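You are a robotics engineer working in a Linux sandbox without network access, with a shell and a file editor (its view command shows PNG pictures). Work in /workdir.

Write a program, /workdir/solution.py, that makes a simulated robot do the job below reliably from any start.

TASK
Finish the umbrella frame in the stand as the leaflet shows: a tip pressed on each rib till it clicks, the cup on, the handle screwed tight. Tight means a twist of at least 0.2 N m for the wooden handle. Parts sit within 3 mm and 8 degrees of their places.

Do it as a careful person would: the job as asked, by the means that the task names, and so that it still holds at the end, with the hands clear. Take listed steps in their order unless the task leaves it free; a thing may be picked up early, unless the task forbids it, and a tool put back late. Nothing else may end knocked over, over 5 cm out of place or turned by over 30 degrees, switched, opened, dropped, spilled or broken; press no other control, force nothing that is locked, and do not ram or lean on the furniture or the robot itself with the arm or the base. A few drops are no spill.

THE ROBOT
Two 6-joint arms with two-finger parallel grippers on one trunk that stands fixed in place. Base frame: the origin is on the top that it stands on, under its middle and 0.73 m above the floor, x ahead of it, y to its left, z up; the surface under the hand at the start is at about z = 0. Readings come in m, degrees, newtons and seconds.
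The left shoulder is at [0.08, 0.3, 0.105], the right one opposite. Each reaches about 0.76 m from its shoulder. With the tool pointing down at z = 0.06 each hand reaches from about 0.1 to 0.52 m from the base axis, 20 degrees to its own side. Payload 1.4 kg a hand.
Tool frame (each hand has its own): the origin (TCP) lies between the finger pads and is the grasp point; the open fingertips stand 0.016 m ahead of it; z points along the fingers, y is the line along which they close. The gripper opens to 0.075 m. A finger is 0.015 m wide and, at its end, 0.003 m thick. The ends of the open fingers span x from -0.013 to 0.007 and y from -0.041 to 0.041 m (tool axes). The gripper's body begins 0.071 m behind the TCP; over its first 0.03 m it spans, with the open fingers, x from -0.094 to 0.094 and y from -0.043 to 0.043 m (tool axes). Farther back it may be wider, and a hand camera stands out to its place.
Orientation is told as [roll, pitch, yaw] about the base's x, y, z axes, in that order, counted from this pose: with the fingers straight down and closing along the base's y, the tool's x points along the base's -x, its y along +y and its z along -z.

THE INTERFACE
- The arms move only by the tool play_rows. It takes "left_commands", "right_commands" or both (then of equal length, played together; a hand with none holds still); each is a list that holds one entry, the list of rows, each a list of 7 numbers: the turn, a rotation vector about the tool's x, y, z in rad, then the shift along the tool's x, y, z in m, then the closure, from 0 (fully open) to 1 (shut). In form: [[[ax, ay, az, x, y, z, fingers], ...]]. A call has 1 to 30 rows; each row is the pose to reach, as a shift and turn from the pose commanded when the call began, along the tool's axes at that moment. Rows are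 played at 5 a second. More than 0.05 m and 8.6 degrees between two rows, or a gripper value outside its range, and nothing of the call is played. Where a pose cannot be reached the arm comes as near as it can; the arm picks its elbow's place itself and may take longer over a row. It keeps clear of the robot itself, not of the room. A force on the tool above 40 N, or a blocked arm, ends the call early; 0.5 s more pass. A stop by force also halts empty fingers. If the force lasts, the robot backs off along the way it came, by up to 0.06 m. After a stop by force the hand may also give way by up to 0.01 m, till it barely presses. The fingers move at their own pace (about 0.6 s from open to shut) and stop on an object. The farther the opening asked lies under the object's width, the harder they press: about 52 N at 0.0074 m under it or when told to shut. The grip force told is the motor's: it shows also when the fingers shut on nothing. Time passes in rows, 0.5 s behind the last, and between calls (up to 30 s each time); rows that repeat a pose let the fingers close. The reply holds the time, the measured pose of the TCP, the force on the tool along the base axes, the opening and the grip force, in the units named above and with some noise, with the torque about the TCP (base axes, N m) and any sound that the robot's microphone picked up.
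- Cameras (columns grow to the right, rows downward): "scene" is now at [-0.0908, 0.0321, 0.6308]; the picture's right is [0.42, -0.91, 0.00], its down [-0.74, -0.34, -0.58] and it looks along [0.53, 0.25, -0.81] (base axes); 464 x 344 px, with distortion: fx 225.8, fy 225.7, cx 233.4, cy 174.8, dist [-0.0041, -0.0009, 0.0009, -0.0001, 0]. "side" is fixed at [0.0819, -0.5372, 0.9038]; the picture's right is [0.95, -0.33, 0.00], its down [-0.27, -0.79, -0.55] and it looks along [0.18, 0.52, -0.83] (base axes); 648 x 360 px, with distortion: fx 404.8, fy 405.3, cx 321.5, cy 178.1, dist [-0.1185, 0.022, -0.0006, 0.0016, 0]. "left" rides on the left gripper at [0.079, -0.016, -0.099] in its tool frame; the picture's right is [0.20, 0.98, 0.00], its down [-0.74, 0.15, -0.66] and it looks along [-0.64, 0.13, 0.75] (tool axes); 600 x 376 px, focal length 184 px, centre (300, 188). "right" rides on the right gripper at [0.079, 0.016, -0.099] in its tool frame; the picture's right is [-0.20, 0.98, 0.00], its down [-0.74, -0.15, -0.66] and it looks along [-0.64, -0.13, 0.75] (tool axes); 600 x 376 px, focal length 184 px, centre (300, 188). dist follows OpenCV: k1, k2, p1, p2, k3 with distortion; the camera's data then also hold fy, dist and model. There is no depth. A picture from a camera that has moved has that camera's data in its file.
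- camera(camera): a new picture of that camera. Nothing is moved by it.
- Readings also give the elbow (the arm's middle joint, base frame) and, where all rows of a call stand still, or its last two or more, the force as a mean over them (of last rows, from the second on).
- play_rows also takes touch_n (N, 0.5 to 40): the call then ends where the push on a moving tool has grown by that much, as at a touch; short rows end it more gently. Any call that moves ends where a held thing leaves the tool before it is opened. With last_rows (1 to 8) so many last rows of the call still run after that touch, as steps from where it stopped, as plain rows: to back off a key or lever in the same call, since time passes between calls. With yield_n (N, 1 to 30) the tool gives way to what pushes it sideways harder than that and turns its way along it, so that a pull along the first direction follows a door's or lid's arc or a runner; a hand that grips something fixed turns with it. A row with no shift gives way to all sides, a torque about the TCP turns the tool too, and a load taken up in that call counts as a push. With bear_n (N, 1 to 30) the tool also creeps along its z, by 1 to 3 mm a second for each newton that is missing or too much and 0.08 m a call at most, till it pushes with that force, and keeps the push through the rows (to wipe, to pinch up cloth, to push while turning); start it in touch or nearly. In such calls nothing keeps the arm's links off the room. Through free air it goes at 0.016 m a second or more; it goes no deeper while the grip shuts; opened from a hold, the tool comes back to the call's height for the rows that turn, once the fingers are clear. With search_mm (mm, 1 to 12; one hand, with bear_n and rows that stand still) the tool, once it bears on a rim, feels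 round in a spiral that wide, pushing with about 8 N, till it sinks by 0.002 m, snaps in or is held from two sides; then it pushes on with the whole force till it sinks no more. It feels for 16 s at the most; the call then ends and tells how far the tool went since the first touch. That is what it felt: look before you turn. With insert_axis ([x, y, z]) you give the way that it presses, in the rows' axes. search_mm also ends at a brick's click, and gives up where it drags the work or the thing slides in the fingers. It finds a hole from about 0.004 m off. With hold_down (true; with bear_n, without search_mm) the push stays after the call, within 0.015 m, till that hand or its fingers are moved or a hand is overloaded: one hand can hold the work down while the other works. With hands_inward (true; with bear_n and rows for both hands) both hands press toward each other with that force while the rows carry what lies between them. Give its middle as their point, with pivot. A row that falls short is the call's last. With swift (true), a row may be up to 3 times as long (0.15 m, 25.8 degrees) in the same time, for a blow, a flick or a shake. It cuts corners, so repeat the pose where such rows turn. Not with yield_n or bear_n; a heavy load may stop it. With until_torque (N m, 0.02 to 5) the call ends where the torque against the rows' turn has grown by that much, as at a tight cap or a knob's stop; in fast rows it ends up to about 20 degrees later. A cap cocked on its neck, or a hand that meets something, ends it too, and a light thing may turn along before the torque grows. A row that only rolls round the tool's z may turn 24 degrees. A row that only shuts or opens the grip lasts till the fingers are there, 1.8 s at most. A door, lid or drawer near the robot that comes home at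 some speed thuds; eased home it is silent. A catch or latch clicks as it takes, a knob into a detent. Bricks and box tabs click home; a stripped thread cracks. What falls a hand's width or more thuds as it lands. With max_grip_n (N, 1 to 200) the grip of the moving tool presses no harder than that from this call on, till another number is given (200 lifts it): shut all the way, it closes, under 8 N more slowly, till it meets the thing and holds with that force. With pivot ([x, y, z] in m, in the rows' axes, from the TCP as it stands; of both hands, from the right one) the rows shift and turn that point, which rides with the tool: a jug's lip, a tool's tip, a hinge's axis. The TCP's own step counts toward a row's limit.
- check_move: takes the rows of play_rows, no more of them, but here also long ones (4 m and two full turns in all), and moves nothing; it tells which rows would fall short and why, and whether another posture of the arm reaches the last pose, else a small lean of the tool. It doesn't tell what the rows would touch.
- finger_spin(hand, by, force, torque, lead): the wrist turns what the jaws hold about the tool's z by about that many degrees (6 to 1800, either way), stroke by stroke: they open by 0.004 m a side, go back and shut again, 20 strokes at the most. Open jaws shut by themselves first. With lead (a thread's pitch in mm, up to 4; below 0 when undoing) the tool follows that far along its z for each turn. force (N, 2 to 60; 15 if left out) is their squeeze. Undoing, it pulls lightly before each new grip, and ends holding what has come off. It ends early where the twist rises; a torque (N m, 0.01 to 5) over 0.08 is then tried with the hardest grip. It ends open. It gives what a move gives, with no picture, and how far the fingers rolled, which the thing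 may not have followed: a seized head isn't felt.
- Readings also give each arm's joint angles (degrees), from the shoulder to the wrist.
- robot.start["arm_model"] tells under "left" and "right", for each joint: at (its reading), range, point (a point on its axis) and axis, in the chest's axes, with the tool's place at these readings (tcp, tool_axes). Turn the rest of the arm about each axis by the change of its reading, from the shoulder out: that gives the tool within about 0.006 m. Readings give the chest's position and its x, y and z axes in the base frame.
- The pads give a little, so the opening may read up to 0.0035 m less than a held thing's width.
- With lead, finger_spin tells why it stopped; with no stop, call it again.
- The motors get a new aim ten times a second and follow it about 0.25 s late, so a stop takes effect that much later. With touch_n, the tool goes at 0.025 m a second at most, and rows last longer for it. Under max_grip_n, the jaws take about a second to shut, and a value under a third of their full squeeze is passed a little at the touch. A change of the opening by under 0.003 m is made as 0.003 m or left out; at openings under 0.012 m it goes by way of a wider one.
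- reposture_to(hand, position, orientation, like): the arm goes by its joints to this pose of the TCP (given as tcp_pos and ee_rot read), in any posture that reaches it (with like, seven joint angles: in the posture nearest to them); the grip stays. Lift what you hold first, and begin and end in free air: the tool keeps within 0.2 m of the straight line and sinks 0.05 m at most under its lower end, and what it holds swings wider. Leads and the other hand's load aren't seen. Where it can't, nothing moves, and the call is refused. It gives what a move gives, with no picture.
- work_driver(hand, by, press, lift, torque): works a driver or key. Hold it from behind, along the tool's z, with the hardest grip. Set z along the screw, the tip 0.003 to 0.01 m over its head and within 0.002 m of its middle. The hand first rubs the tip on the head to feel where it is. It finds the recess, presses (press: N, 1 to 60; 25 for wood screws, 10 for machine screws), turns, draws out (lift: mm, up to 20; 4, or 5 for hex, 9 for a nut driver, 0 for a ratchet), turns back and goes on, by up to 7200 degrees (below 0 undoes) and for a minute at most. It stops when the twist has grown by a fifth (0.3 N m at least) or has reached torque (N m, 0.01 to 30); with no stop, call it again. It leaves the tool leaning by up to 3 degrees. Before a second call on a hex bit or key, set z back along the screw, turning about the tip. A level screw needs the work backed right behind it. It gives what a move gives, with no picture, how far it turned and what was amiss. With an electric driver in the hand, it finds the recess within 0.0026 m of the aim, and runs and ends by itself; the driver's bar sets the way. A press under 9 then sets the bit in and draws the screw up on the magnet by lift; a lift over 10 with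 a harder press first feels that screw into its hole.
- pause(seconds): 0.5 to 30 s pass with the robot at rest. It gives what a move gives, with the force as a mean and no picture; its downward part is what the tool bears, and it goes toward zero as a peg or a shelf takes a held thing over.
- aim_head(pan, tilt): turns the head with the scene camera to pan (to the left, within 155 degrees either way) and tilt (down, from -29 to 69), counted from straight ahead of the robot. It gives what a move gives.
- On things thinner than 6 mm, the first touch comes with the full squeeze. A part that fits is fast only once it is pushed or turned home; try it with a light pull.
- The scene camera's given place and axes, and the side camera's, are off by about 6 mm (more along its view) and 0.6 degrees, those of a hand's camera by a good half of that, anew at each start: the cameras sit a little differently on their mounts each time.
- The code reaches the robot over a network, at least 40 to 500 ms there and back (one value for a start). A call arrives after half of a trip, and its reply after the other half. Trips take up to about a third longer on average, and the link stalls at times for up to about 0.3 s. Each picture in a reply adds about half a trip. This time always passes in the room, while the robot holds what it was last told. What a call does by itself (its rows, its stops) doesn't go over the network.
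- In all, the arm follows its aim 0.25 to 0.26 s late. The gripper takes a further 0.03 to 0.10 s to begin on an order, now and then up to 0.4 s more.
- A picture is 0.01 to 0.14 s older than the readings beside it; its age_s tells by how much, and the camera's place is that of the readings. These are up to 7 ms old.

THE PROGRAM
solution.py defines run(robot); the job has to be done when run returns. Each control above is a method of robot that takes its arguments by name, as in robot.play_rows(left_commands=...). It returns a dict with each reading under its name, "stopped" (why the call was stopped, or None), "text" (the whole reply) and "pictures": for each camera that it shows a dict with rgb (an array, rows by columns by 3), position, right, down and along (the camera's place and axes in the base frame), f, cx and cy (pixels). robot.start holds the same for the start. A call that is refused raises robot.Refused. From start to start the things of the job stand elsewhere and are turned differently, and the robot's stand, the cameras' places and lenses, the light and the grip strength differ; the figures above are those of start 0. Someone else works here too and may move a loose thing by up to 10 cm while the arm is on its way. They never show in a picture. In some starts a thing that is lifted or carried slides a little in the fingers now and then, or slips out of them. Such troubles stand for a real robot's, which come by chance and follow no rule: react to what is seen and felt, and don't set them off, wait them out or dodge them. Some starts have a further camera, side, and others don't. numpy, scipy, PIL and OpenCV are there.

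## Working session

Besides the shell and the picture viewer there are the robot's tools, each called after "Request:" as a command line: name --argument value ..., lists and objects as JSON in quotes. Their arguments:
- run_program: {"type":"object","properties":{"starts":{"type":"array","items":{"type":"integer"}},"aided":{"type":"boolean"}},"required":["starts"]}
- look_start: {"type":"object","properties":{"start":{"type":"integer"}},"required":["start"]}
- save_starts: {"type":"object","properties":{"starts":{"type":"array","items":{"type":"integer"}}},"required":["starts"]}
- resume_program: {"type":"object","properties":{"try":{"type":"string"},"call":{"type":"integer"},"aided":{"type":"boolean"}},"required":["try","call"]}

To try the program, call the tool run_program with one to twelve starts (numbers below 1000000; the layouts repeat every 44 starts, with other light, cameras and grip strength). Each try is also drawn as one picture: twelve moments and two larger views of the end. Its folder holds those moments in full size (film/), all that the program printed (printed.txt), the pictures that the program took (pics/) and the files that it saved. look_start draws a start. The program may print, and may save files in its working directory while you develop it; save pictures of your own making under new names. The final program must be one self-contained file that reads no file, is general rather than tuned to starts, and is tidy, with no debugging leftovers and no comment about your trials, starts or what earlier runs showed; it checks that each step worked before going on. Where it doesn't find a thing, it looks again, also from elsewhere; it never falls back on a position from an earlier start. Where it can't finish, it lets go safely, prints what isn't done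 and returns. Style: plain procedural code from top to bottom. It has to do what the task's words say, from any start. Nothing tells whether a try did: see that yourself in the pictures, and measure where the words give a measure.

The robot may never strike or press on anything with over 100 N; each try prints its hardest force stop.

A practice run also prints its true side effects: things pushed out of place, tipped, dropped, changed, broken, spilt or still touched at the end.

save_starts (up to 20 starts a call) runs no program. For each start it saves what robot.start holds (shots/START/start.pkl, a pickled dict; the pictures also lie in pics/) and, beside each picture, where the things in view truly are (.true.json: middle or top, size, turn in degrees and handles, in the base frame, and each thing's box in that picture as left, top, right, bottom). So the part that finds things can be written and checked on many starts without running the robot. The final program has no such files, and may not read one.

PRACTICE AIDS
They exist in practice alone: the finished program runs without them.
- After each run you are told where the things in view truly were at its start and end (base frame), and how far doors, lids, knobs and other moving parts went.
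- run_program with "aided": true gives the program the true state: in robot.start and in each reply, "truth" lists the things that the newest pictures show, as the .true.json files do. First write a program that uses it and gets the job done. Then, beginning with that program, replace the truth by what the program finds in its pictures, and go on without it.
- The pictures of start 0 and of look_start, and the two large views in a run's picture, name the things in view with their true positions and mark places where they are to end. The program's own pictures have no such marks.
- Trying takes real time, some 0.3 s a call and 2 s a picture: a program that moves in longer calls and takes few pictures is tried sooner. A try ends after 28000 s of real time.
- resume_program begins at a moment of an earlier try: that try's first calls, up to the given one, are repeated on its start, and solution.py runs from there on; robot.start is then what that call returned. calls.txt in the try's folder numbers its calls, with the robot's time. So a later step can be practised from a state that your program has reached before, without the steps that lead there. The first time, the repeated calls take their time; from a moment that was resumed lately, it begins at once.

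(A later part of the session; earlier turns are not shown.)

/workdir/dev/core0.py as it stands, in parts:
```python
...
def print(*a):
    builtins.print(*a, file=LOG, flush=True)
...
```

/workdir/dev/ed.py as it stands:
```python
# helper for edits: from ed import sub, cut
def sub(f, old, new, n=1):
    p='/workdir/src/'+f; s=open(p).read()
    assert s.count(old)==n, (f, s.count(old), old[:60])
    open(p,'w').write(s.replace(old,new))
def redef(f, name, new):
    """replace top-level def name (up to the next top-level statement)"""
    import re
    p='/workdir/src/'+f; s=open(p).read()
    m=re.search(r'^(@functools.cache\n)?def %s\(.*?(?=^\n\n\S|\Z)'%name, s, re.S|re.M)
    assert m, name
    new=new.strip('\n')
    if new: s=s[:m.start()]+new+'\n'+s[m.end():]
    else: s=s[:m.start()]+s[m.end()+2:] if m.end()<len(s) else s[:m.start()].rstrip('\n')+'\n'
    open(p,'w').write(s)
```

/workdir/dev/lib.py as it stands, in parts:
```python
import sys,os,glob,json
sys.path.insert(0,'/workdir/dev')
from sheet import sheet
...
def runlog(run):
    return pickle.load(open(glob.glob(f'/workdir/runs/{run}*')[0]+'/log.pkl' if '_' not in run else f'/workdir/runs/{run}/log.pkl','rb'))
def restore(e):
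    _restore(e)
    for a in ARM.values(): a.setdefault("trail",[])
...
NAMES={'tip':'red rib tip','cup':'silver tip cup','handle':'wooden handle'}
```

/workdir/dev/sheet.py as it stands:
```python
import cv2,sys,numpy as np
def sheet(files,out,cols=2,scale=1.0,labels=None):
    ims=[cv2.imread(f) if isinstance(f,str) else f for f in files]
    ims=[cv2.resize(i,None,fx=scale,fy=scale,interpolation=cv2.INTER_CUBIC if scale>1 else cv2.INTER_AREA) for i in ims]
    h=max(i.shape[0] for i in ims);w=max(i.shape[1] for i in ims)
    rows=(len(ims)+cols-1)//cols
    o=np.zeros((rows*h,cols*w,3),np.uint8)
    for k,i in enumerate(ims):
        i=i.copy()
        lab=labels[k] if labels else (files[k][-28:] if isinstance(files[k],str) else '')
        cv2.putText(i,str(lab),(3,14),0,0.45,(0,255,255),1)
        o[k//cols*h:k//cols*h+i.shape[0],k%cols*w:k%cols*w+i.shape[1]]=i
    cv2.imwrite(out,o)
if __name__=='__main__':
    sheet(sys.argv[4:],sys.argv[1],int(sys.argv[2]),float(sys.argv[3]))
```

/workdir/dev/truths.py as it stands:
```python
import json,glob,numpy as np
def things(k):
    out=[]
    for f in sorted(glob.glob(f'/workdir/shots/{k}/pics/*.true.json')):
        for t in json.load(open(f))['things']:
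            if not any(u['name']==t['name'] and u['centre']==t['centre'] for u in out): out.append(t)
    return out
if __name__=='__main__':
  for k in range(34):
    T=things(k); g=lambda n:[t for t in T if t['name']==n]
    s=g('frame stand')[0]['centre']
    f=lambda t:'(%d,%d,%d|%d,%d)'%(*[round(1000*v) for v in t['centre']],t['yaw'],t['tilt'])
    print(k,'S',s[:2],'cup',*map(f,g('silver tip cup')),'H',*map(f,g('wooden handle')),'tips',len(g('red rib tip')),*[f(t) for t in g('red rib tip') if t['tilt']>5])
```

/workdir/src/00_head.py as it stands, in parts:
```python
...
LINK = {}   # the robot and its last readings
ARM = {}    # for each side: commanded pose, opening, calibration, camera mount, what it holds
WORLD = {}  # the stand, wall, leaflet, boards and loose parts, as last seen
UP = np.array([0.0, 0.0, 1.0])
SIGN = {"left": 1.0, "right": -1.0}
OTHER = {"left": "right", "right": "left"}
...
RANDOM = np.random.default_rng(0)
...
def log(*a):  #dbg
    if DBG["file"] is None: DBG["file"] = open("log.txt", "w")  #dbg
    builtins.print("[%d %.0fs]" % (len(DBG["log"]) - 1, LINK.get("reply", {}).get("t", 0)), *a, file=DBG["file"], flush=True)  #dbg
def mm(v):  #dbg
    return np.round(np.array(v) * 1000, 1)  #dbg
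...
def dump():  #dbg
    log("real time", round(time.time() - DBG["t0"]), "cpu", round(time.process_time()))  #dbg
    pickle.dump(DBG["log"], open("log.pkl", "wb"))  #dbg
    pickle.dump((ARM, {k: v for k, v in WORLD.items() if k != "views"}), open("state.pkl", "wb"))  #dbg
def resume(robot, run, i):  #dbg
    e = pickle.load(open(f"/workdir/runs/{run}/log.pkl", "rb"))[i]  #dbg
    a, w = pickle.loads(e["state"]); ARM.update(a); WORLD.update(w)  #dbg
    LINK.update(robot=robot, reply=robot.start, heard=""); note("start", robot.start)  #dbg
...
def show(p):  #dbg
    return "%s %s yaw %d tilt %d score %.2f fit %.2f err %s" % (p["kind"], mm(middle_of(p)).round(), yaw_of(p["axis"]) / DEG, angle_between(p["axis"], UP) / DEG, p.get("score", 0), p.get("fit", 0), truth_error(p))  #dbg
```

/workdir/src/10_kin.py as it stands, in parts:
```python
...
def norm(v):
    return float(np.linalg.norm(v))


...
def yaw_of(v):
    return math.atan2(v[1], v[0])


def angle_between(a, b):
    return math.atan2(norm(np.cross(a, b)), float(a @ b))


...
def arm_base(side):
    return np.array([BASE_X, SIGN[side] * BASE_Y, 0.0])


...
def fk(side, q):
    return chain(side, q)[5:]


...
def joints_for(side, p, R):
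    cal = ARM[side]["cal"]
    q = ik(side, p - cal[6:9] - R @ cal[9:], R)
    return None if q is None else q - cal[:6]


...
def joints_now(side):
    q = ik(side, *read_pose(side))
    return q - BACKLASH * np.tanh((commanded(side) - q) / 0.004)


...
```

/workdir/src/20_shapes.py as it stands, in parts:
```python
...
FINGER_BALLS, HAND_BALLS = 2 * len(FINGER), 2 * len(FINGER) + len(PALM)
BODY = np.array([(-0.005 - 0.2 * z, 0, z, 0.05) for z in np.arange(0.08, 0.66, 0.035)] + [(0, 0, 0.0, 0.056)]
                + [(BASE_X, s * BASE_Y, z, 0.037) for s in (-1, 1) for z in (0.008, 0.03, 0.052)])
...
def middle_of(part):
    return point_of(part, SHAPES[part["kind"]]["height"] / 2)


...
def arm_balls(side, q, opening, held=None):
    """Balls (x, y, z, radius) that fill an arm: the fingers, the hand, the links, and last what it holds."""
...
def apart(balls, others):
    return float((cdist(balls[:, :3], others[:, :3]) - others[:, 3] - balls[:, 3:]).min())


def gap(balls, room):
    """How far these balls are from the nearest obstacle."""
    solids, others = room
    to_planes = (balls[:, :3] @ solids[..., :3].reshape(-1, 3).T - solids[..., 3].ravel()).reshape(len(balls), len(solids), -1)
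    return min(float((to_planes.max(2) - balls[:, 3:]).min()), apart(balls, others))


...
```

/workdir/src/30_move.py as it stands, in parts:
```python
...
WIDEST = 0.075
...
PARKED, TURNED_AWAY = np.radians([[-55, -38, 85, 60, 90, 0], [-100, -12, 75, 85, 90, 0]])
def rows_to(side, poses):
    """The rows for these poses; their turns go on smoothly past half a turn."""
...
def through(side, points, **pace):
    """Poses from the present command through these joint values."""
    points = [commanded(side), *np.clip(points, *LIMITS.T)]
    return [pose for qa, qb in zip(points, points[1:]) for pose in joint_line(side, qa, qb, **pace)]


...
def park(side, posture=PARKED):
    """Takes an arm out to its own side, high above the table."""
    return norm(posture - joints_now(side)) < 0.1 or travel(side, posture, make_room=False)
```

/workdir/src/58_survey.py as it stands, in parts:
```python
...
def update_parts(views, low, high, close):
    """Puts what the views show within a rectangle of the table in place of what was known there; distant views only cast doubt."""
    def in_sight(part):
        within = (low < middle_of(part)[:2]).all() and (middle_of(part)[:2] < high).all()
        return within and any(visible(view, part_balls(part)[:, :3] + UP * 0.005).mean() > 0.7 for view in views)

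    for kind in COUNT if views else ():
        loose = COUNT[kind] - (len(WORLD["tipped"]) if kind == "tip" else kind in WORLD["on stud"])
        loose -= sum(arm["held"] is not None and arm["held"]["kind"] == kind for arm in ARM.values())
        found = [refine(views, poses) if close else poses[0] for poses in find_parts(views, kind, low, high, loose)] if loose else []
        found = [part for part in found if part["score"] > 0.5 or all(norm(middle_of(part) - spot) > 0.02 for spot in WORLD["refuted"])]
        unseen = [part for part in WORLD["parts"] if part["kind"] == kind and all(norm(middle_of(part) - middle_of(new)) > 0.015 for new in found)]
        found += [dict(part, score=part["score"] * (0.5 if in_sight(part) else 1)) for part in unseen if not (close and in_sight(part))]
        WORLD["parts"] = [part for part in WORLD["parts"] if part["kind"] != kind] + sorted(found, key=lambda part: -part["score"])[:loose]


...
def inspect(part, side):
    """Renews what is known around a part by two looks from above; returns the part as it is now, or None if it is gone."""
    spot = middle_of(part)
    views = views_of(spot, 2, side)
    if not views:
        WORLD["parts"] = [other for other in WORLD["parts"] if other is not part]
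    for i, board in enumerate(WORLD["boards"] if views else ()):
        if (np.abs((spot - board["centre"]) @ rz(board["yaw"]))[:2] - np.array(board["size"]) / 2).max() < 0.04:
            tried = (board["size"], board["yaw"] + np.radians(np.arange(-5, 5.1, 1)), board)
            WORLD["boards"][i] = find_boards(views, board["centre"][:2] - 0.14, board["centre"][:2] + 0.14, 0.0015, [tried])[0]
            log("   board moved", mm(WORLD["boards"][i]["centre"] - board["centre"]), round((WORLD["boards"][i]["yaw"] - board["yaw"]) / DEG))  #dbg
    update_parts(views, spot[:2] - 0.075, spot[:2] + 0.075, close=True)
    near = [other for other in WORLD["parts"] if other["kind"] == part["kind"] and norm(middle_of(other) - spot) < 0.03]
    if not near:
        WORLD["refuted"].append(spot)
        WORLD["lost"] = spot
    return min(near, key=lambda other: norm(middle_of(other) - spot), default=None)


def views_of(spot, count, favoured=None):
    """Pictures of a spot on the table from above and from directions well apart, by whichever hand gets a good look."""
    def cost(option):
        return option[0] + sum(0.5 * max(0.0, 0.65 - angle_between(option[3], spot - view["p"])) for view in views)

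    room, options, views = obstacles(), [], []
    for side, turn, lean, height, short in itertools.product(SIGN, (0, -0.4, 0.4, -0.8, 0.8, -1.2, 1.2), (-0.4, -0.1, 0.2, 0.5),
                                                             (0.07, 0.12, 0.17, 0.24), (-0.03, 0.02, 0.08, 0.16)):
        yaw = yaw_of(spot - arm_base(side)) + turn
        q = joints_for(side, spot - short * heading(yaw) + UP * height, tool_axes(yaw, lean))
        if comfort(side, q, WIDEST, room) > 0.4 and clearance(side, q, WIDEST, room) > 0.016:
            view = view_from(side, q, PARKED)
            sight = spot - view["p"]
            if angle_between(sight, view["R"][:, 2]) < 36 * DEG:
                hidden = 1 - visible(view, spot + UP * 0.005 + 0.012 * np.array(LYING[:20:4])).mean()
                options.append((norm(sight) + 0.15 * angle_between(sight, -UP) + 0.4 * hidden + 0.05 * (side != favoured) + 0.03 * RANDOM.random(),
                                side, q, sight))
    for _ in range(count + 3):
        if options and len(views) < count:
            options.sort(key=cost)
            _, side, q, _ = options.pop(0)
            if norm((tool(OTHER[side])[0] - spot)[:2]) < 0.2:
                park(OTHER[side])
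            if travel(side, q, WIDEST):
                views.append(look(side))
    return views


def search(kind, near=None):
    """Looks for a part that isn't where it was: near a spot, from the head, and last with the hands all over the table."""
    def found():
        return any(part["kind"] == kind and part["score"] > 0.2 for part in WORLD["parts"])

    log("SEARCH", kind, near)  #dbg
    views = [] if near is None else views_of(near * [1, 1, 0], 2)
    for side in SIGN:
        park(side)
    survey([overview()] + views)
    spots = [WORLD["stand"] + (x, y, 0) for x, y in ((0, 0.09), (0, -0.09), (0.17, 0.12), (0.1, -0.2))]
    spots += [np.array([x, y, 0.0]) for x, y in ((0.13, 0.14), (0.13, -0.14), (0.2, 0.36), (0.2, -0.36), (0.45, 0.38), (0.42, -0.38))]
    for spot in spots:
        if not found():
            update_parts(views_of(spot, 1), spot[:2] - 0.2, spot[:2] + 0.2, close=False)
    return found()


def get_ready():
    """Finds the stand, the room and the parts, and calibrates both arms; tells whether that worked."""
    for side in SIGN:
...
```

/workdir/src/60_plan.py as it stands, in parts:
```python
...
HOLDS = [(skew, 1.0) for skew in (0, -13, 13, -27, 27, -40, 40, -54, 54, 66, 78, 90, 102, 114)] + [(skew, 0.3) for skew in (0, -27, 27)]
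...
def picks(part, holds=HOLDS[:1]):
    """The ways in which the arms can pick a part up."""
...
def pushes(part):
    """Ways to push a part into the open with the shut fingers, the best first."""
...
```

```bash
cd /workdir; cat > /tmp/e.py <<'EOF'
import sys; sys.path.insert(0,'/workdir/dev')
from ed import sub, redef
sub('58_survey.py', '''        found = [part for part in found if part["score"] > 0.5 or all(norm(middle_of(part) - spot) > 0.02 for spot in WORLD["refuted"])]
''', '''        found = [part for part in found if part["score"] > 0.45 * math.sqrt(sum(norm(middle_of(part) - spot) < 0.02 for spot in WORLD["refuted"]))]
''')
sub('58_survey.py', '''    if not views:
        WORLD["parts"] = [other for other in WORLD["parts"] if other is not part]
    for i, board in enumerate(WORLD["boards"] if views else ()):
''', '''    if not views:
        part["score"] *= 0.5
        return part
    WORLD["parts"] = [other for other in WORLD["parts"] if other is not part]
    for i, board in enumerate(WORLD["boards"]):
''')
sub('58_survey.py', '''    for side, turn, lean, height, short in itertools.product(SIGN, (0, -0.4, 0.4, -0.8, 0.8, -1.2, 1.2), (-0.4, -0.1, 0.2, 0.5),
                                                             (0.07, 0.12, 0.17, 0.24), (-0.03, 0.02, 0.08, 0.16)):
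''', '''    for side, turn, lean, height, short in itertools.product(SIGN, np.arange(-7, 9) * math.pi / 8, (-0.7, -0.4, -0.1, 0.2, 0.5, 0.8),
                                                             (0.07, 0.12, 0.17, 0.24), (-0.08, -0.03, 0.02, 0.08, 0.16, 0.24)):
''')
sub('58_survey.py', '''                options.append((norm(sight) + 0.15 * angle_between(sight, -UP) + 0.4 * hidden + 0.05 * (side != favoured) + 0.03 * RANDOM.random(),
                                side, q, sight))
    for _ in range(count + 3):
        if options and len(views) < count:
            options.sort(key=cost)
            _, side, q, _ = options.pop(0)
''', '''                awkward = 0.05 * (side != favoured) + 0.015 * turn ** 2 + 0.03 * RANDOM.random()
                options.append((norm(sight) + 0.15 * angle_between(sight, -UP) + 0.4 * hidden + awkward, side, q, sight))
    for _ in range(count + 4):
        if options and len(views) < count:
            _, side, q, _ = min(options, key=cost)
            options = [option for option in options if option[1] != side or norm(option[2] - q) > 0.35]
''')
sub('58_survey.py', '''            update_parts(views_of(spot, 1), spot[:2] - 0.2, spot[:2] + 0.2, close=False)
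    return found()
''', '''            update_parts(views_of(spot, 1), spot[:2] - 0.2, spot[:2] + 0.2, close=False)
    if not found() and WORLD["refuted"]:
        WORLD["refuted"].clear()
        return search(kind)
    return found()
''')
EOF
python3 /tmp/e.py; cat src/70_fit.py
```

```text
# ---------------------------------------------------------------- putting parts on the frame

# The forces with which a tip is pressed, each with that of a sway that frees it where it jams.
PRESSES = ((18, 0), (20, 3), (25, 4), (30, 5))
# A tip that is more than this above its seat has not clicked.
PROUD = 0.002


def watch(side, target, elsewhere=False):
    """Brings this arm's camera to where it sees what the other hand brings onto a rib or the stud."""
    points = top_of(target) + np.outer((0.005, 0.009, 0.013, 0.017), UP)
    options = [(merit, q, norm(true_pose(side, q)[0] - tool(side)[0])) for merit, q in watch_poses(side, target, points)]
    options = [(merit, q, far) for merit, q, far in options if far > 0.05 or not elsewhere]
    log("   watch", side, [round(float(o[0]), 2) for o in options[:3]], len(options))  #dbg
    return any(far < 0.001 or travel(side, q, WIDEST, make_room=False) for merit, q, far in options[:4])


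def measure_held(side, target, afresh):
    """Measures with both hands' cameras, against the stand, where the held part is; tells whether both saw it.
    Its axis is measured only afresh, and changed the less the more it is trusted."""
    (own, other), held = look_from_both(side), ARM[side]["held"]
    if not other:
        return False
    for view in filter(None, (own, other) if afresh else ()):
        learn_from(view)
    own = own or look(side)
    p, R = own["tool"]
    hand = {side: (p, R, LINK["reply"][side + "_grip_width"])}
    views = [dict(view, target=target, hands=view["hands"] | hand) for view in (own, other)]
    turns, reach, tilt = [0 * JAW], 0.004, 0.03
    if afresh:
        turns += [JAW * a * DEG for a in (-32, -24, -16, -8, 8, 16, 24, 32)] + [np.cross(JAW, held["axis"]) * a * DEG for a in (-10, 10)]
        reach, tilt = 0.007, 0.025 if held["trust"] > 0.25 else 0.1
    shifts = level_grid((-reach, -reach), (reach * 1.01, reach * 1.01), 0.001).reshape(-1, 3)[:, [0, 2, 1]] @ R.T
    part, scores = track(views, [in_world(turned(held, turn), p, R) for turn in turns], shifts, (0.004, 0.004, tilt, tilt), held["trust"])
    log("   held", mm(part["base"] - top_of(target)), part["axis"], np.round(scores, 2), "in tool", mm(grip_point(in_tool(part, *tool(side)))), round(lean_of(in_tool(part, *tool(side))) / DEG), "| true", truth_error(part))  #dbg
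    if scores[0] < 0.06 or scores[1] < 0.12:
        return False
    seen, entry = in_tool(part, *tool(side)), SHAPES[part["kind"]]["mouth"] + 0.003
    axis = (seen if afresh else held)["axis"]
    held.update(axis=axis, base=point_of(seen, entry) - entry * axis)
    return True


def hover(side):
    """Brings the held part over one of its open places; returns that place and the hand's heading, or None."""
    held = ARM[side]["held"]
    options = [(min(merit, 0.7) + 0.1 * merit + 0.5 * hardness(target), target, yaw) for target in open_targets(held["kind"])
               for merit, yaw in installs(side, held, target)[:3]]
    for merit, target, yaw in sorted(options, key=lambda option: -option[0])[:5]:
        top = top_of(target)[2]
        high, low = (joints_for(side, *over(held, target, yaw, z)) for z in (top + APPROACH, SHAPES[held["kind"]]["seat"]))
        log("   hover", side, target, round(merit, 2), "yaw", round(yaw / DEG), "lean", round(lean_of(held) / DEG), np.round(np.degrees(high)))  #dbg
        arrived = travel(side, high, then=[low]) and slide(side, *over(held, target, yaw, top + HOVER), step=0.006)
        if not still_held(side):
            break
        if arrived:
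            return target, yaw
    return None


def line_up(side, target, yaw):
    """Sets the held part upright just over its place, as the cameras confirm; tells whether that worked."""
    held, afresh = ARM[side]["held"], True
    shape = SHAPES[held["kind"]]
    for attempt in range(8):
        if not measure_held(side, target, afresh):
            afresh = True
            if attempt > 4 or not still_held(side) or not watch(OTHER[side], target, elsewhere=attempt > 0):
                return False
            continue
        part, top = in_world(held, *tool(side)), top_of(target)
        miss, upright = point_of(part, shape["mouth"]) - top, part["axis"][2] > math.cos(3 * DEG)
        if norm(miss[:2]) < 0.0006 + 0.0001 * attempt and 0 < miss[2] < 0.008 and upright:
            return True
        p, R = over(held, target, yaw, top[2] + 0.0045 - shape["mouth"])
        if comfort(side, joints_for(side, *over(held, target, yaw, shape["seat"])), 0.0, obstacles(target)) < -0.1:
            return False
        if not ((upright or slide(side, p + UP * 0.012, R)) and settle(side, p, R, 0.0005)):
            return False
        afresh = part["axis"][2] < math.cos(10 * DEG)
    return False


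def height_of(side):
    return in_world(ARM[side]["held"], *tool(side))["base"][2]


def bear_down(side, line, force, sway=0.0):
    """Pushes the held part with a force down the vertical through a tool pose, swaying it to all sides with another.
    The push leans a little toward the stand's middle, so that the stand doesn't rock."""
    held, (p, R) = ARM[side]["held"], line
    q = joints_for(side, np.r_[p[:2], tool(side)[0][2]], R)
    aside = [sway * heading(k * math.pi / 6) for k in range(14 if sway else 0)] + [0 * UP] * 3
    inward = 0.08 * force * unit((WORLD["stand"] - p) * [1, 1, 0])
    points = [bearing(side, q, grip_point(held), push + inward - force * UP) for push in aside]
    if force > 10 and not is_parked(OTHER[side]) and not reachable(side, through(side, points)):
        ease_off(side)
        park(OTHER[side])
    play(side, through(side, points, step=0.02, turn=5 * DEG))
    part = in_world(held, *tool(side))  #dbg
    log("      bear", force, sway, mm(part["base"] - [*(p + R @ held["base"])[:2], 0]), LINK["reply"].get(side + "_mean force"), LINK["reply"][side + "_grip_width"], "| true", truth_error(part))  #dbg


def rise(side):
    p, R = tool(side)
    slide(side, p + UP * 0.028, R, step=0.008)


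def height_on(side, target):
    """How high the cameras see the held part on its rib or the stud: infinite if it is beside that, None if they don't see it."""
    if not (still_held(side) and measure_held(side, target, False)):
        return None
    part = in_world(ARM[side]["held"], *tool(side))
    shape = SHAPES[part["kind"]]
    beside = norm((point_of(part, shape["mouth"] + 0.002) - top_of(target))[:2]) > 0.0022 or part["base"][2] < shape["seat"] - 0.003
    return math.inf if beside else part["base"][2]


def slip_on(side, target, yaw):
    """Lowers the held part over the end of its rib or the stud; tells whether it has caught."""
    kind = ARM[side]["held"]["kind"]
    for attempt in range(4):
        if not line_up(side, target, yaw):
            return False
        line, aim = tool(side), height_of(side)
        while aim > SHAPES[kind]["caught"] - 0.008 and height_of(side) - aim < 0.005 and creep(side, -UP * 0.006):
            aim -= 0.006
        for force in (4, 8) if kind == "tip" else ():
            bear_down(side, line, force)
        if (height_on(side, target) or math.inf) < SHAPES[kind]["caught"]:
            return True
        log("   NOT CAUGHT")  #dbg
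        ease_off(side)
        rise(side)
        if not still_held(side):
            break
        ARM[side]["held"]["trust"] /= 3
        if attempt:
            watch(OTHER[side], target, elsewhere=True)
    return False


def press(side, target, steps):
    """Presses the held tip down its rib with these forces and sways till it clicks or is seen to be home; tells whether it kept to the rib."""
    line, LINK["heard"] = tool(side), ""
    for force, sway in steps:
        bear_down(side, line, force, sway)
        astray = norm((tool(side)[0] - line[0])[:2]) > 0.009
        ease_off(side)
        if "snap" in LINK["heard"] or "click" in LINK["heard"]:
            break
        height = height_on(side, target)
        if height == math.inf or astray and not height:
            return False
        if not still_held(side) or height and height < SHAPES["tip"]["seat"] + PROUD:
            break
    return True


def sits(view, kind, target):
    """How far above its seat a view shows a part on the frame, and how clearly."""
    shifts = np.outer(np.arange(-0.002, 0.014, 0.001), UP)
    part, scores = track([dict(view, target=target)], [seated(kind, target)], shifts, (0.0004, 0.003, 0.02, 0.02))
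    log("   sits", view["camera"], kind, target, mm(part["base"] - seated(kind, target)["base"]), np.round(scores, 2), "| true", truth_error(part))  #dbg
    return part["base"][2] - SHAPES[kind]["seat"], scores[0]


def release(side, kind, target):
    """Lets go of a part on the frame and looks at it; tells how far above its seat it is, or None if it isn't there."""
    ease_off(side)
    ARM[side]["held"] = None
    grip(side, SHAPES[kind]["grip"][1] + 0.018)
    rise(side)
    for attempt in range(3):
        if attempt:
            watch(OTHER[side], target, elsewhere=True)
        for view in filter(None, look_from_both(side)[::-1]):
            height, score = sits(view, kind, target)
            if score > 0.2:
                return height
    return None


def regrip(target, height):
    """Takes hold from above of a tip that stands on its rib at this height; returns the hand that has it, or None."""
    options = [(min(merit, 0.7) - 0.4 * lean + 0.1 * RANDOM.random(), side, usual_hold("tip", lean), yaw) for side in SIGN
               for lean in np.radians([28, 40, 55, 75]) for merit, yaw in installs(side, usual_hold("tip", lean), target)[:2]]
    for merit, side, held, yaw in sorted(options, key=lambda option: -option[0])[:6]:
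        log("   REGRIP", side, target, round(merit, 2), "yaw", round(yaw / DEG), "lean", round(lean_of(held) / DEG), mm(height))  #dbg
        high, low = (joints_for(side, *over(held, target, yaw, z)) for z in (RIB_TOP + APPROACH, SHAPES["tip"]["seat"]))
        if not (travel(side, high, 0.03, [low]) and slide(side, *over(held, target, yaw, height + 0.024)) and watch(OTHER[side], target)):
            continue
        for view in filter(None, look_from_both(side)):
            learn_from(view)
        if settle(side, *over(held, target, yaw, height), 0.001) and grip(side, 0.0, max_grip_n=200) > 0.004:
            tip = dict(kind="tip", base=top_of(target) + UP * (height - RIB_TOP), axis=UP)
            ARM[side]["held"] = dict(in_tool(tip, *tool(side)), trust=0.3)
            return side
        grip(side, 0.03)
        rise(side)
    return None


def put_on(side, target, yaw):
    """Slips the held part onto its place and presses a tip down; tells whether it is on there or has left the hand."""
    held = ARM[side]["held"]
    steps = PRESSES[:2 if lean_of(held) > 60 * DEG else None]
    for _ in range(3):
        if not (still_held(side) and slip_on(side, target, yaw)):
            break
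        if held["kind"] != "tip" or press(side, target, steps):
            return True
        rise(side)
        held["trust"] /= 3
    return not still_held(side)


def fit(side, target, yaw):
    """Puts the held part on the frame and lets go, and presses a tip again if it stands proud; tells whether the part is there."""
    kind = ARM[side]["held"]["kind"]
    if not put_on(side, target, yaw):
        return False
    for attempt in range(4):
        height = release(side, kind, target)
        if height is None:
            WORLD["tipped"].discard(target)
            WORLD["lost"] = top_of(target)
            return False
        WORLD.pop("lost", None)
        if kind != "tip":
            WORLD["on stud"].append(kind)
            return True
        WORLD["tipped"].add(target)
        if height < PROUD:
            return True
        side = attempt < 3 and regrip(target, SHAPES["tip"]["seat"] + height)
        if not side:
            break
        press(side, target, PRESSES)
    WORLD["undone"].append("pressing one tip till it clicks")
    return True
```

```bash
cd /workdir/dev; python3 - <<'EOF'
from lib import *
for k in range(34):
    T = things(k)
    T = T.values() if isinstance(T, dict) else T
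    out = []
    for t in T:
        if t['name'] in NAMES.values() or any(t['name'].startswith(n) for n in NAMES.values()):
            c = np.array(t['centre']); d = min(norm((c - arm_base(s))[:2]) for s in SIGN)
            if d < 0.14 or norm(c[:2]) < 0.13: out.append((t['name'], mm(c).round().tolist(), round(d * 1000)))
    if out: print(k, out)
EOF
P="PLAN|PICK|LOST|SEARCH|NO WAY|REFUSED|CHECK|NUDGE" W=230 ./sm 037 1 300 2000 | sed -n 1,30p
```

```text
1 [('silver tip cup', [114.0, -53.0, 8.0], 253), ('red rib tip', [108.0, 273.0, 5.0], 55)]
18 [('wooden handle', [120.0, -183.0, 15.0], 131)]
20 [('red rib tip', [125.0, 223.0, 5.0], 101)]
21 [('red rib tip', [134.0, 303.0, 5.0], 74)]
25 [('silver tip cup', [84.0, -40.0, 8.0], 261), ('red rib tip', [37.0, 92.0, 5.0], 209), ('wooden handle', [100.0, 66.0, 15.0], 237)]
27 [('red rib tip', [155.0, 284.0, 5.0], 96)]
32 [('red rib tip', [63.0, 43.0, 5.0], 257)]
[337 662s] PLAN tip [179. 150. 5.] yaw -114 tilt 86 s0.70 f0.39 err [-2.1 3. 0. ] 85 left value 0.11
[344 679s] PICK tip [177. 148. 5.] yaw -115 tilt 87 s0.72 f0.50 err [-3.8 1. 0.1] 85 left m0.15 d0.15 skew 0 lean 82 open 17.6 back True
[381 757s] PLAN tip [316. 286. 6.] yaw 91 tilt 89 s0.70 f0.00 err [-2.1 7.7 0.6] 85 left value 1.10
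[387 766s] PICK tip [314. 278. 5.] yaw 93 tilt 86 s0.82 f0.49 err [-3.7 -0.5 0.1] 85 left m1.10 d1.10 skew 0 lean 82 open 31.6 back True
[435 858s] PLAN tip [111. 274. 5.] yaw -90 tilt 87 s0.73 f0.00 err [-0.9 2.8 0.3] 85 left value 0.07
[440 870s] CHECK 16 right hand row 15, 16 (row 15: the arm would meet the other arm; short by 0.016 m and 4.0 degrees; no clear posture reaches the last pose from here
[444 875s] CHECK 9 right hand row 8, 9 (row 8: the arm would meet the robot's body; short by 0.019 m and 1.0 degrees; no clear posture reaches the last pose from here
[447 879s] PLAN tip [108. 282. 5.] yaw -91 tilt 86 s0.76 f0.43 err [-4.1 10.5 0.1] 85 right value 0.01
[447 879s] NO WAY right [83.6128 38.8738 66.0976 49.8759 90.2776 -7.4248]
[447 879s] NO WAY right [83.6128 38.8738 66.0976 49.8759 90.2776 -7.4248]
[447 879s] NO WAY right [83.6128 38.8738 66.0976 49.8759 90.2776 -7.4248]
[448 879s] CHECK 10 right hand row 9, 10 (row 9: the arm would meet the robot's body; short by 0.029 m and 3.0 degrees; no clear posture reaches the last pose from here
[452 888s] CHECK 21 right hand row 20, 21 (row 20: the arm would meet the other arm; short by 0.024 m and 3.0 degrees; no clear posture reaches the last pose from here
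[452 888s] NO WAY left [-55. -38. 85. 60. 90. 0.]
[452 888s] NO WAY left [-55. -38. 85. 60. 90. 0.]
[452 888s] NO WAY left [-55. -38. 85. 60. 90. 0.]
[452 888s] NO WAY left [-55. -38. 85. 60. 90. 0.]
[455 893s] PICK tip [110. 281. 5.] yaw -91 tilt 86 s0.67 f0.45 err [-1.3 9.5 0.1] 85 left m0.05 d0.04 skew 13 lean 67 open 18.3 back False
[458 903s] CHECK 29 left hand row 27, 28, 29 (row 27: the arm would meet the robot's body; short by 0.013 m and 4.0 degrees; no clear posture reaches the last pose from here)
[458 903s] PICK tip [110. 281. 5.] yaw -91 tilt 86 s0.67 f0.45 err [-1.3 9.5 0.1] 85 right m0.09 d0.00 skew 0 lean -42 open 16.1 back True
[459 903s] CHECK 23 right hand row 21, 22, 23 (row 21: the arm would meet the robot's body; short by 0.027 m and 3.0 degrees; no clear posture reaches the last pose from here)
[459 903s] PICK tip [110. 281. 5.] yaw -91 tilt 86 s0.67 f0.45 err [-1.3 9.5 0.1] 85 right m0.05 d0.00 skew 0 lean -52 open 19.6 back True
[460 903s] CHECK 22 right hand row 20, 21, 22 (row 20: the arm would meet the robot's body; short by 0.029 m and 3.0 degrees; no clear posture reaches the last pose from here)
[460 903s] PICK tip [110. 281. 5.] yaw -91 tilt 86 s0.67 f0.45 err [-1.3 9.5 0.1] 85 right m0.04 d0.00 skew 13 lean -54 open 22.6 back False
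[461 903s] CHECK 21 right hand row 19, 20, 21 (row 19: the arm would meet the robot's body; short by 0.019 m and 3.0 degrees; no clear posture reaches the last pose from here)
[461 903s] PLAN tip [110. 281. 5.] yaw -91 tilt 86 s0.67 f0.45 err [-1.3 9.5 0.1] 85 left value 0.01
[466 916s] CHECK 9 right hand row 9 (row 9: the arm would meet the robot's body; short by 0.011 m and 2.0 degrees; no clear posture reaches the last pose from here
[467 916s] CHECK 9 right hand row 8, 9 (row 8: the arm would meet the other arm; short by 0.013 m and 1.0 degrees; no clear posture reaches the last pose from here
[470 920s] NUDGE tip [108. 282. 5.] yaw -91 tilt 86 s0.78 f0.45 err [-3.5 10.4 0.2] 85 right -0.24 [ -0. -50. 0.]
[471 920s] CHECK 20 right hand row 16, 17, 18, 19 (row 16: the arm would meet the other arm; short by 0.01 m and 4.0 degrees; another posture of the arm reaches the last pose)
```

```bash
cd /workdir/dev; cat y3.py; cat build.py; sed -n '430,440p' ../runs/037_start1/calls.txt | cut -c1-150; python3 - <<'EOF'
from lib import *
L = runlog('037_start1')
for i in range(428, 440): print(i, L[i]['tag'], L[i].get('t'))
restore(L[435]); LINK['reply'] = [e for e in L[:436] if e['tag'] == 'move'][-1]
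print([show(p) for p in WORLD['parts']], mm(WORLD['stand']))
for t in things(1):
    if 'stand' in t['name'] or 'tip' in t['name'] and t['centre'][0] < 0.12: print(t['name'], t['centre'], t['yaw'], t['tilt'])
EOF
```

```text
def run(robot):
  try:
    resume(robot, "028_start3", 82)
    for s in SIGN: ARM[s]["drag"] = np.zeros((2, 6))
    side = "left"; ARM[side]["held"]["sure"] = False
    line = tool(side); creep(side, -UP * 0.006)
    for f in (4, 8): bear_down(side, line, f)
    log(seen_below(side, 3, 0.1838))
    log(press_home(side, 3))
  except Exception:
    import traceback; log(traceback.format_exc())
  finally:
    dump()
import sys,glob
# usage: build.py final | build.py dev [extra files...]
src=sorted(glob.glob('/workdir/src/*.py'))
def text(mode,extra=()):
    t=''.join(open(f).read() for f in src)
    if mode=='final':
        t=''.join(l for l in t.splitlines(True) if not l.rstrip().endswith('#dbg'))
    for f in extra: t+='\n\n'+open(f).read()
    return t
if __name__=='__main__':
    t=text(sys.argv[1],sys.argv[2:]); compile(t,'solution.py','exec')
    open('/workdir/solution.py','w').write(t); print(len(t.splitlines()),'lines')
430 851.9 s play_rows
431 853.2 s play_rows
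432 854.6 s play_rows
433 856.4 s play_rows
434 858.4 s play_rows
435 858.8 s camera
436 861.0 s reposture_to
437 862.2 s reposture_to
438 862.8 s check_move
439 869.8 s play_rows
440 870.3 s check_move
428 picture right None
429 check None
430 move 851.9
431 move 853.2
432 move 854.6
433 move 856.4
434 move 858.4
435 picture right None
436 move 861.0
437 move 862.2
438 check None
439 move 869.8
['tip [111. 274.   5.] yaw -90 tilt 87 score 0.73 fit 0.00 err None', 'cup [117. -57.   8.] yaw 0 tilt 0 score 0.58 fit 0.00 err None', 'handle [ 183. -132.   15.] yaw -162 tilt 87 score 0.83 fit 0.00 err None'] [290.7 -31.4   0. ]
silver tip cup [0.114, -0.053, 0.008] 147.0 0
red rib tip [0.111, 0.075, 0.005] 59.0 85
red rib tip [0.108, 0.273, 0.005] 89.0 85
frame stand [0.287, -0.03, 0.105] -90.0 0
```

```bash
cd /workdir/dev; cat > y4.py <<'EOF'
def run(robot):
  global clearance, unlike
  try:
    resume(robot, "037_start1", 434)
    for s in SIGN: ARM[s].setdefault("trail", [])
    for s in SIGN: park(s)
    tip = [p for p in WORLD["parts"] if p["kind"] == "tip"][0]
    tip["base"] = tip["base"] + [0.0117 * 0 + 0.1117, 0.2716, middle_of(tip)[2]] - middle_of(tip)
    old = clearance
    def clearance(side, q, opening, room, held=None, fingers=True):
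        balls = arm_balls(side, q, opening, held)
        own = min(apart(balls[:HAND_BALLS + 8], BODY), apart(balls[:HAND_BALLS], balls[HAND_BALLS + 8:HAND_BALLS + 14]) + 0.013)
        return min(gap(np.delete(balls, [HAND_BALLS + 12, HAND_BALLS + 13], 0)[0 if fingers else FINGER_BALLS:], room), own + 0.004)
    ps = picks(tip, HOLDS)
    unlike = lambda options, most: options
    us = pushes(tip)
    clearance = old
    log(len(ps), len(us), sum(p["side"] == "left" for p in ps), sum(p["side"] == "left" for p in us))
    cands = [("pick", p["side"], p["p"], p["R"], p["opening"], p["merit"], p["skew"]) for p in ps]
    for s in SIGN:
        mine = [u for u in us if u["side"] == s]
        cands += [("push", s, mine[i]["first"], mine[i]["R"], 0.0, mine[i]["merit"], yaw_of(mine[i]["last"] - mine[i]["first"])) for i in RANDOM.permutation(len(mine))[:150]]
    out = []
    for side in SIGN:
        park(side); park(OTHER[side], TURNED_AWAY)
        for kind, s, p, R, opening, merit, extra in [c for c in cands if c[1] == side][:420]:
            q = joints_for(s, p, R); hi = joints_for(s, p + UP * 0.04, R)
            ARM[s]["opening"] = opening
            poses = through(s, [hi])
            poses = [*poses[::-math.ceil(len(poses) / 28)][::-1], fk(s, q)]
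            try: text = robot.check_move(**rows_to(s, poses))["text"]
            except robot.Refused as e: text = "REFUSED " + str(e)
            out.append((kind, s, q, opening, merit, extra, len(poses), text, joints_now(OTHER[s])))
        ARM[side]["opening"] = WIDEST
    pickle.dump(out, open("oracle.pkl", "wb"))
  except Exception:
    import traceback; log(traceback.format_exc())
  finally:
    dump()
EOF
cd ..; python3 dev/build.py dev dev/y4.py
```

```text
2311 lines
```

Request:
resume_program --try "037_start1" --call 434 --aided true

```text
start 1: the program ran to its end; ended at 859 s after 0 calls; force stops 0; side effects: none; picture: runs/040_start1/film.png
truly, at the start (base frame, m): silver tip cup middle [0.114, -0.053, 0.008], turned 147.0 degrees; red rib tip middle [0.343, 0.183, 0.017], turned -106.0 degrees; red rib tip middle [0.111, 0.075, 0.005], turned 59.0 degrees; red rib tip middle [0.262, 0.2, 0.026], turned -90.0 degrees; red rib tip middle [0.262, 0.14, 0.026], turned -90.0 degrees; red rib tip middle [0.312, 0.2, 0.026], turned -90.0 degrees; red rib tip middle [0.312, 0.14, 0.026], turned -90.0 degrees; red rib tip middle [0.108, 0.273, 0.005], turned 89.0 degrees; red rib tip middle [0.177, 0.148, 0.005], turned -20.0 degrees; wooden handle middle [0.18, -0.128, 0.015], turned 14.0 degrees; tipping leaflet middle [0.503, -0.289, 0.133], turned -92.0 degrees; handle board middle [0.297, -0.234, 0.012], turned -90.0 degrees; tip board middle [0.287, 0.17, 0.01], turned -90.0 degrees; frame stand middle [0.287, -0.03, 0.105], turned -90.0 degrees
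truly, at the end (base frame, m): silver tip cup middle [0.114, -0.053, 0.008], turned 147.0 degrees; red rib tip middle [0.227, -0.03, 0.186], turned 135.0 degrees; red rib tip middle [0.287, 0.03, 0.186], turned 73.0 degrees; red rib tip middle [0.329, -0.072, 0.186], turned -114.0 degrees; red rib tip middle [0.287, -0.09, 0.186], turned -138.0 degrees; red rib tip middle [0.245, -0.072, 0.186], turned -149.0 degrees; red rib tip middle [0.347, -0.03, 0.186], turned -138.0 degrees; red rib tip middle [0.108, 0.273, 0.005], turned 89.0 degrees; red rib tip middle [0.245, 0.013, 0.186], turned 45.0 degrees; wooden handle middle [0.18, -0.128, 0.015], turned 14.0 degrees; frame stand middle [0.287, -0.03, 0.105], turned -90.0 degrees; tip board middle [0.287, 0.17, 0.01], turned -90.0 degrees; handle board middle [0.297, -0.234, 0.012], turned -90.0 degrees; tipping leaflet middle [0.503, -0.289, 0.133], turned -92.0 degrees
```

```bash
cd /workdir; cat runs/040_start1/log.txt | head -20; ls runs/040_start1
```

```text
[0 858s] Traceback (most recent call last):
  File "solution.py", line 2278, in run
    for s in SIGN: park(s)
                   ~~~~^^^
  File "solution.py", line 682, in park
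    return norm(posture - joints_now(side)) < 0.1 or travel(side, posture, make_room=False)
                                                     ~~~~~~^^^^^^^^^^^^^^^^^^^^^^^^^^^^^^^^
  File "solution.py", line 601, in travel
    back_out(side)
    ~~~~~~~~^^^^^^
  File "solution.py", line 588, in back_out
    for way, far in itertools.product((UP, unit(UP - R[:, 2]), -R[:, 2]), (0.025, 0.045)) if room_at(joints_now(side)) < -0.001 else ():
                                                                                             ~~~~~~~^^^^^^^^^^^^^^^^^^
  File "solution.py", line 585, in room_at
    return clearance(side, q, LINK["reply"][side + "_grip_width"], obstacles(), ARM[side]["held"]) if slack(q) > -5 * DEG else -1.0
                                                                   ~~~~~~~~~^^
  File "solution.py", line 408, in obstacles
    posts = [(*(spot + UP * z), 0.004) for spot in post_spots() for z in np.arange(0.02, 0.15, 0.011)]
                                                   ~~~~~~~~~~^^
  File "solution.py", line 293, in post_spots
calls.txt
film
film.png
log.pkl
log.txt
printed.txt
solution.py
state.pkl
```

```bash
cd /workdir; sed -i 's/    for s in SIGN: ARM\[s\].setdefault("trail", \[\])/    WORLD.setdefault("turn", 0.0); WORLD.setdefault("undone", [])\n&/' dev/y4.py; python3 dev/build.py dev dev/y4.py
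```

```text
2312 lines
```

Request:
resume_program --try "037_start1" --call 434 --aided true

```text
start 1: the program ran to its end; ended at 901 s after 48 calls; force stops 0; side effects: none; picture: runs/041_start1/film.png
truly, at the start (base frame, m): silver tip cup middle [0.114, -0.053, 0.008], turned 147.0 degrees; red rib tip middle [0.343, 0.183, 0.017], turned -106.0 degrees; red rib tip middle [0.111, 0.075, 0.005], turned 59.0 degrees; red rib tip middle [0.262, 0.2, 0.026], turned -90.0 degrees; red rib tip middle [0.262, 0.14, 0.026], turned -90.0 degrees; red rib tip middle [0.312, 0.2, 0.026], turned -90.0 degrees; red rib tip middle [0.312, 0.14, 0.026], turned -90.0 degrees; red rib tip middle [0.108, 0.273, 0.005], turned 89.0 degrees; red rib tip middle [0.177, 0.148, 0.005], turned -20.0 degrees; wooden handle middle [0.18, -0.128, 0.015], turned 14.0 degrees; tipping leaflet middle [0.503, -0.289, 0.133], turned -92.0 degrees; handle board middle [0.297, -0.234, 0.012], turned -90.0 degrees; tip board middle [0.287, 0.17, 0.01], turned -90.0 degrees; frame stand middle [0.287, -0.03, 0.105], turned -90.0 degrees
truly, at the end (base frame, m): silver tip cup middle [0.114, -0.053, 0.008], turned 147.0 degrees; red rib tip middle [0.227, -0.03, 0.186], turned 135.0 degrees; red rib tip middle [0.287, 0.03, 0.186], turned 73.0 degrees; red rib tip middle [0.329, -0.072, 0.186], turned -114.0 degrees; red rib tip middle [0.287, -0.09, 0.186], turned -138.0 degrees; red rib tip middle [0.245, -0.072, 0.186], turned -149.0 degrees; red rib tip middle [0.347, -0.03, 0.186], turned -138.0 degrees; red rib tip middle [0.108, 0.273, 0.005], turned 89.0 degrees; red rib tip middle [0.245, 0.013, 0.186], turned 45.0 degrees; wooden handle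 middle [0.18, -0.128, 0.015], turned 14.0 degrees
```

```bash
cd /workdir; cat runs/041_start1/log.txt | head -20; cd dev; python3 - <<'EOF'
from lib import *
L = runlog('041_start1'); restore(L[-1])
out = pickle.load(open('../runs/041_start1/oracle.pkl', 'rb'))
for kind, s, q, opening, merit, extra, n, text, oq in out:
    b = arm_balls(s, q, opening)
    m = re.search(r'\((row.*?degrees)', text.replace('\n', ' '))
    print(kind, s[0], np.degrees(q).round(), round(merit, 2), round(extra, 1), 'own', mm([apart(b[:FINGER_BALLS], BODY), apart(b[FINGER_BALLS:HAND_BALLS], BODY), apart(b[HAND_BALLS:HAND_BALLS + 8], BODY)]).round(), n, m[1][:75] if m else 'OK', 'NONE' * ('no clear' in text))
EOF
```

```text
[6 871s] 26 48 9 22
[12 898s] Traceback (most recent call last):
  File "solution.py", line 2302, in run
    poses = through(s, [hi])
  File "solution.py", line 528, in through
    points = [commanded(side), *np.clip(points, *LIMITS.T)]
                                ~~~~~~~^^^^^^^^^^^^^^^^^^^
    return _wrapfunc(a, 'clip', a_min, a_max, out=out, **kwargs)
    return _wrapit(obj, method, *args, **kwds)
    result = getattr(arr, method)(*args, **kwds)
    return um.clip(a, min, max, out=out, **kwargs)
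           ~~~~~~~^^^^^^^^^^^^^^^^^^^^^^^^^^^^^^^^
TypeError: '>=' not supported between instances of 'NoneType' and 'float'

[12 898s] real time 47 cpu 2Traceback (most recent call last):
  File "<stdin>", line 3, in <module>
FileNotFoundError: [Errno 2] No such file or directory: '../runs/041_start1/oracle.pkl'
```

```bash
cd /workdir; sed -i 's/poses = through(s, \[hi\])/poses = through(s, [q if hi is None else hi])/' dev/y4.py; python3 dev/build.py dev dev/y4.py
```

```text
2312 lines
```

Request:
resume_program --try "037_start1" --call 434 --aided true

```text
start 1: the program ran to its end; ended at 919 s after 86 calls; force stops 0; side effects: none; picture: runs/042_start1/film.png
truly, at the start (base frame, m): silver tip cup middle [0.114, -0.053, 0.008], turned 147.0 degrees; red rib tip middle [0.343, 0.183, 0.017], turned -106.0 degrees; red rib tip middle [0.111, 0.075, 0.005], turned 59.0 degrees; red rib tip middle [0.262, 0.2, 0.026], turned -90.0 degrees; red rib tip middle [0.262, 0.14, 0.026], turned -90.0 degrees; red rib tip middle [0.312, 0.2, 0.026], turned -90.0 degrees; red rib tip middle [0.312, 0.14, 0.026], turned -90.0 degrees; red rib tip middle [0.108, 0.273, 0.005], turned 89.0 degrees; red rib tip middle [0.177, 0.148, 0.005], turned -20.0 degrees; wooden handle middle [0.18, -0.128, 0.015], turned 14.0 degrees; tipping leaflet middle [0.503, -0.289, 0.133], turned -92.0 degrees; handle board middle [0.297, -0.234, 0.012], turned -90.0 degrees; tip board middle [0.287, 0.17, 0.01], turned -90.0 degrees; frame stand middle [0.287, -0.03, 0.105], turned -90.0 degrees
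truly, at the end (base frame, m): silver tip cup middle [0.114, -0.053, 0.008], turned 147.0 degrees; red rib tip middle [0.227, -0.03, 0.186], turned 135.0 degrees; red rib tip middle [0.287, 0.03, 0.186], turned 73.0 degrees; red rib tip middle [0.329, -0.072, 0.186], turned -114.0 degrees; red rib tip middle [0.287, -0.09, 0.186], turned -138.0 degrees; red rib tip middle [0.245, -0.072, 0.186], turned -149.0 degrees; red rib tip middle [0.347, -0.03, 0.186], turned -138.0 degrees; red rib tip middle [0.108, 0.273, 0.005], turned 89.0 degrees; red rib tip middle [0.245, 0.013, 0.186], turned 45.0 degrees; wooden handle middle [0.18, -0.128, 0.015], turned 14.0 degrees
```

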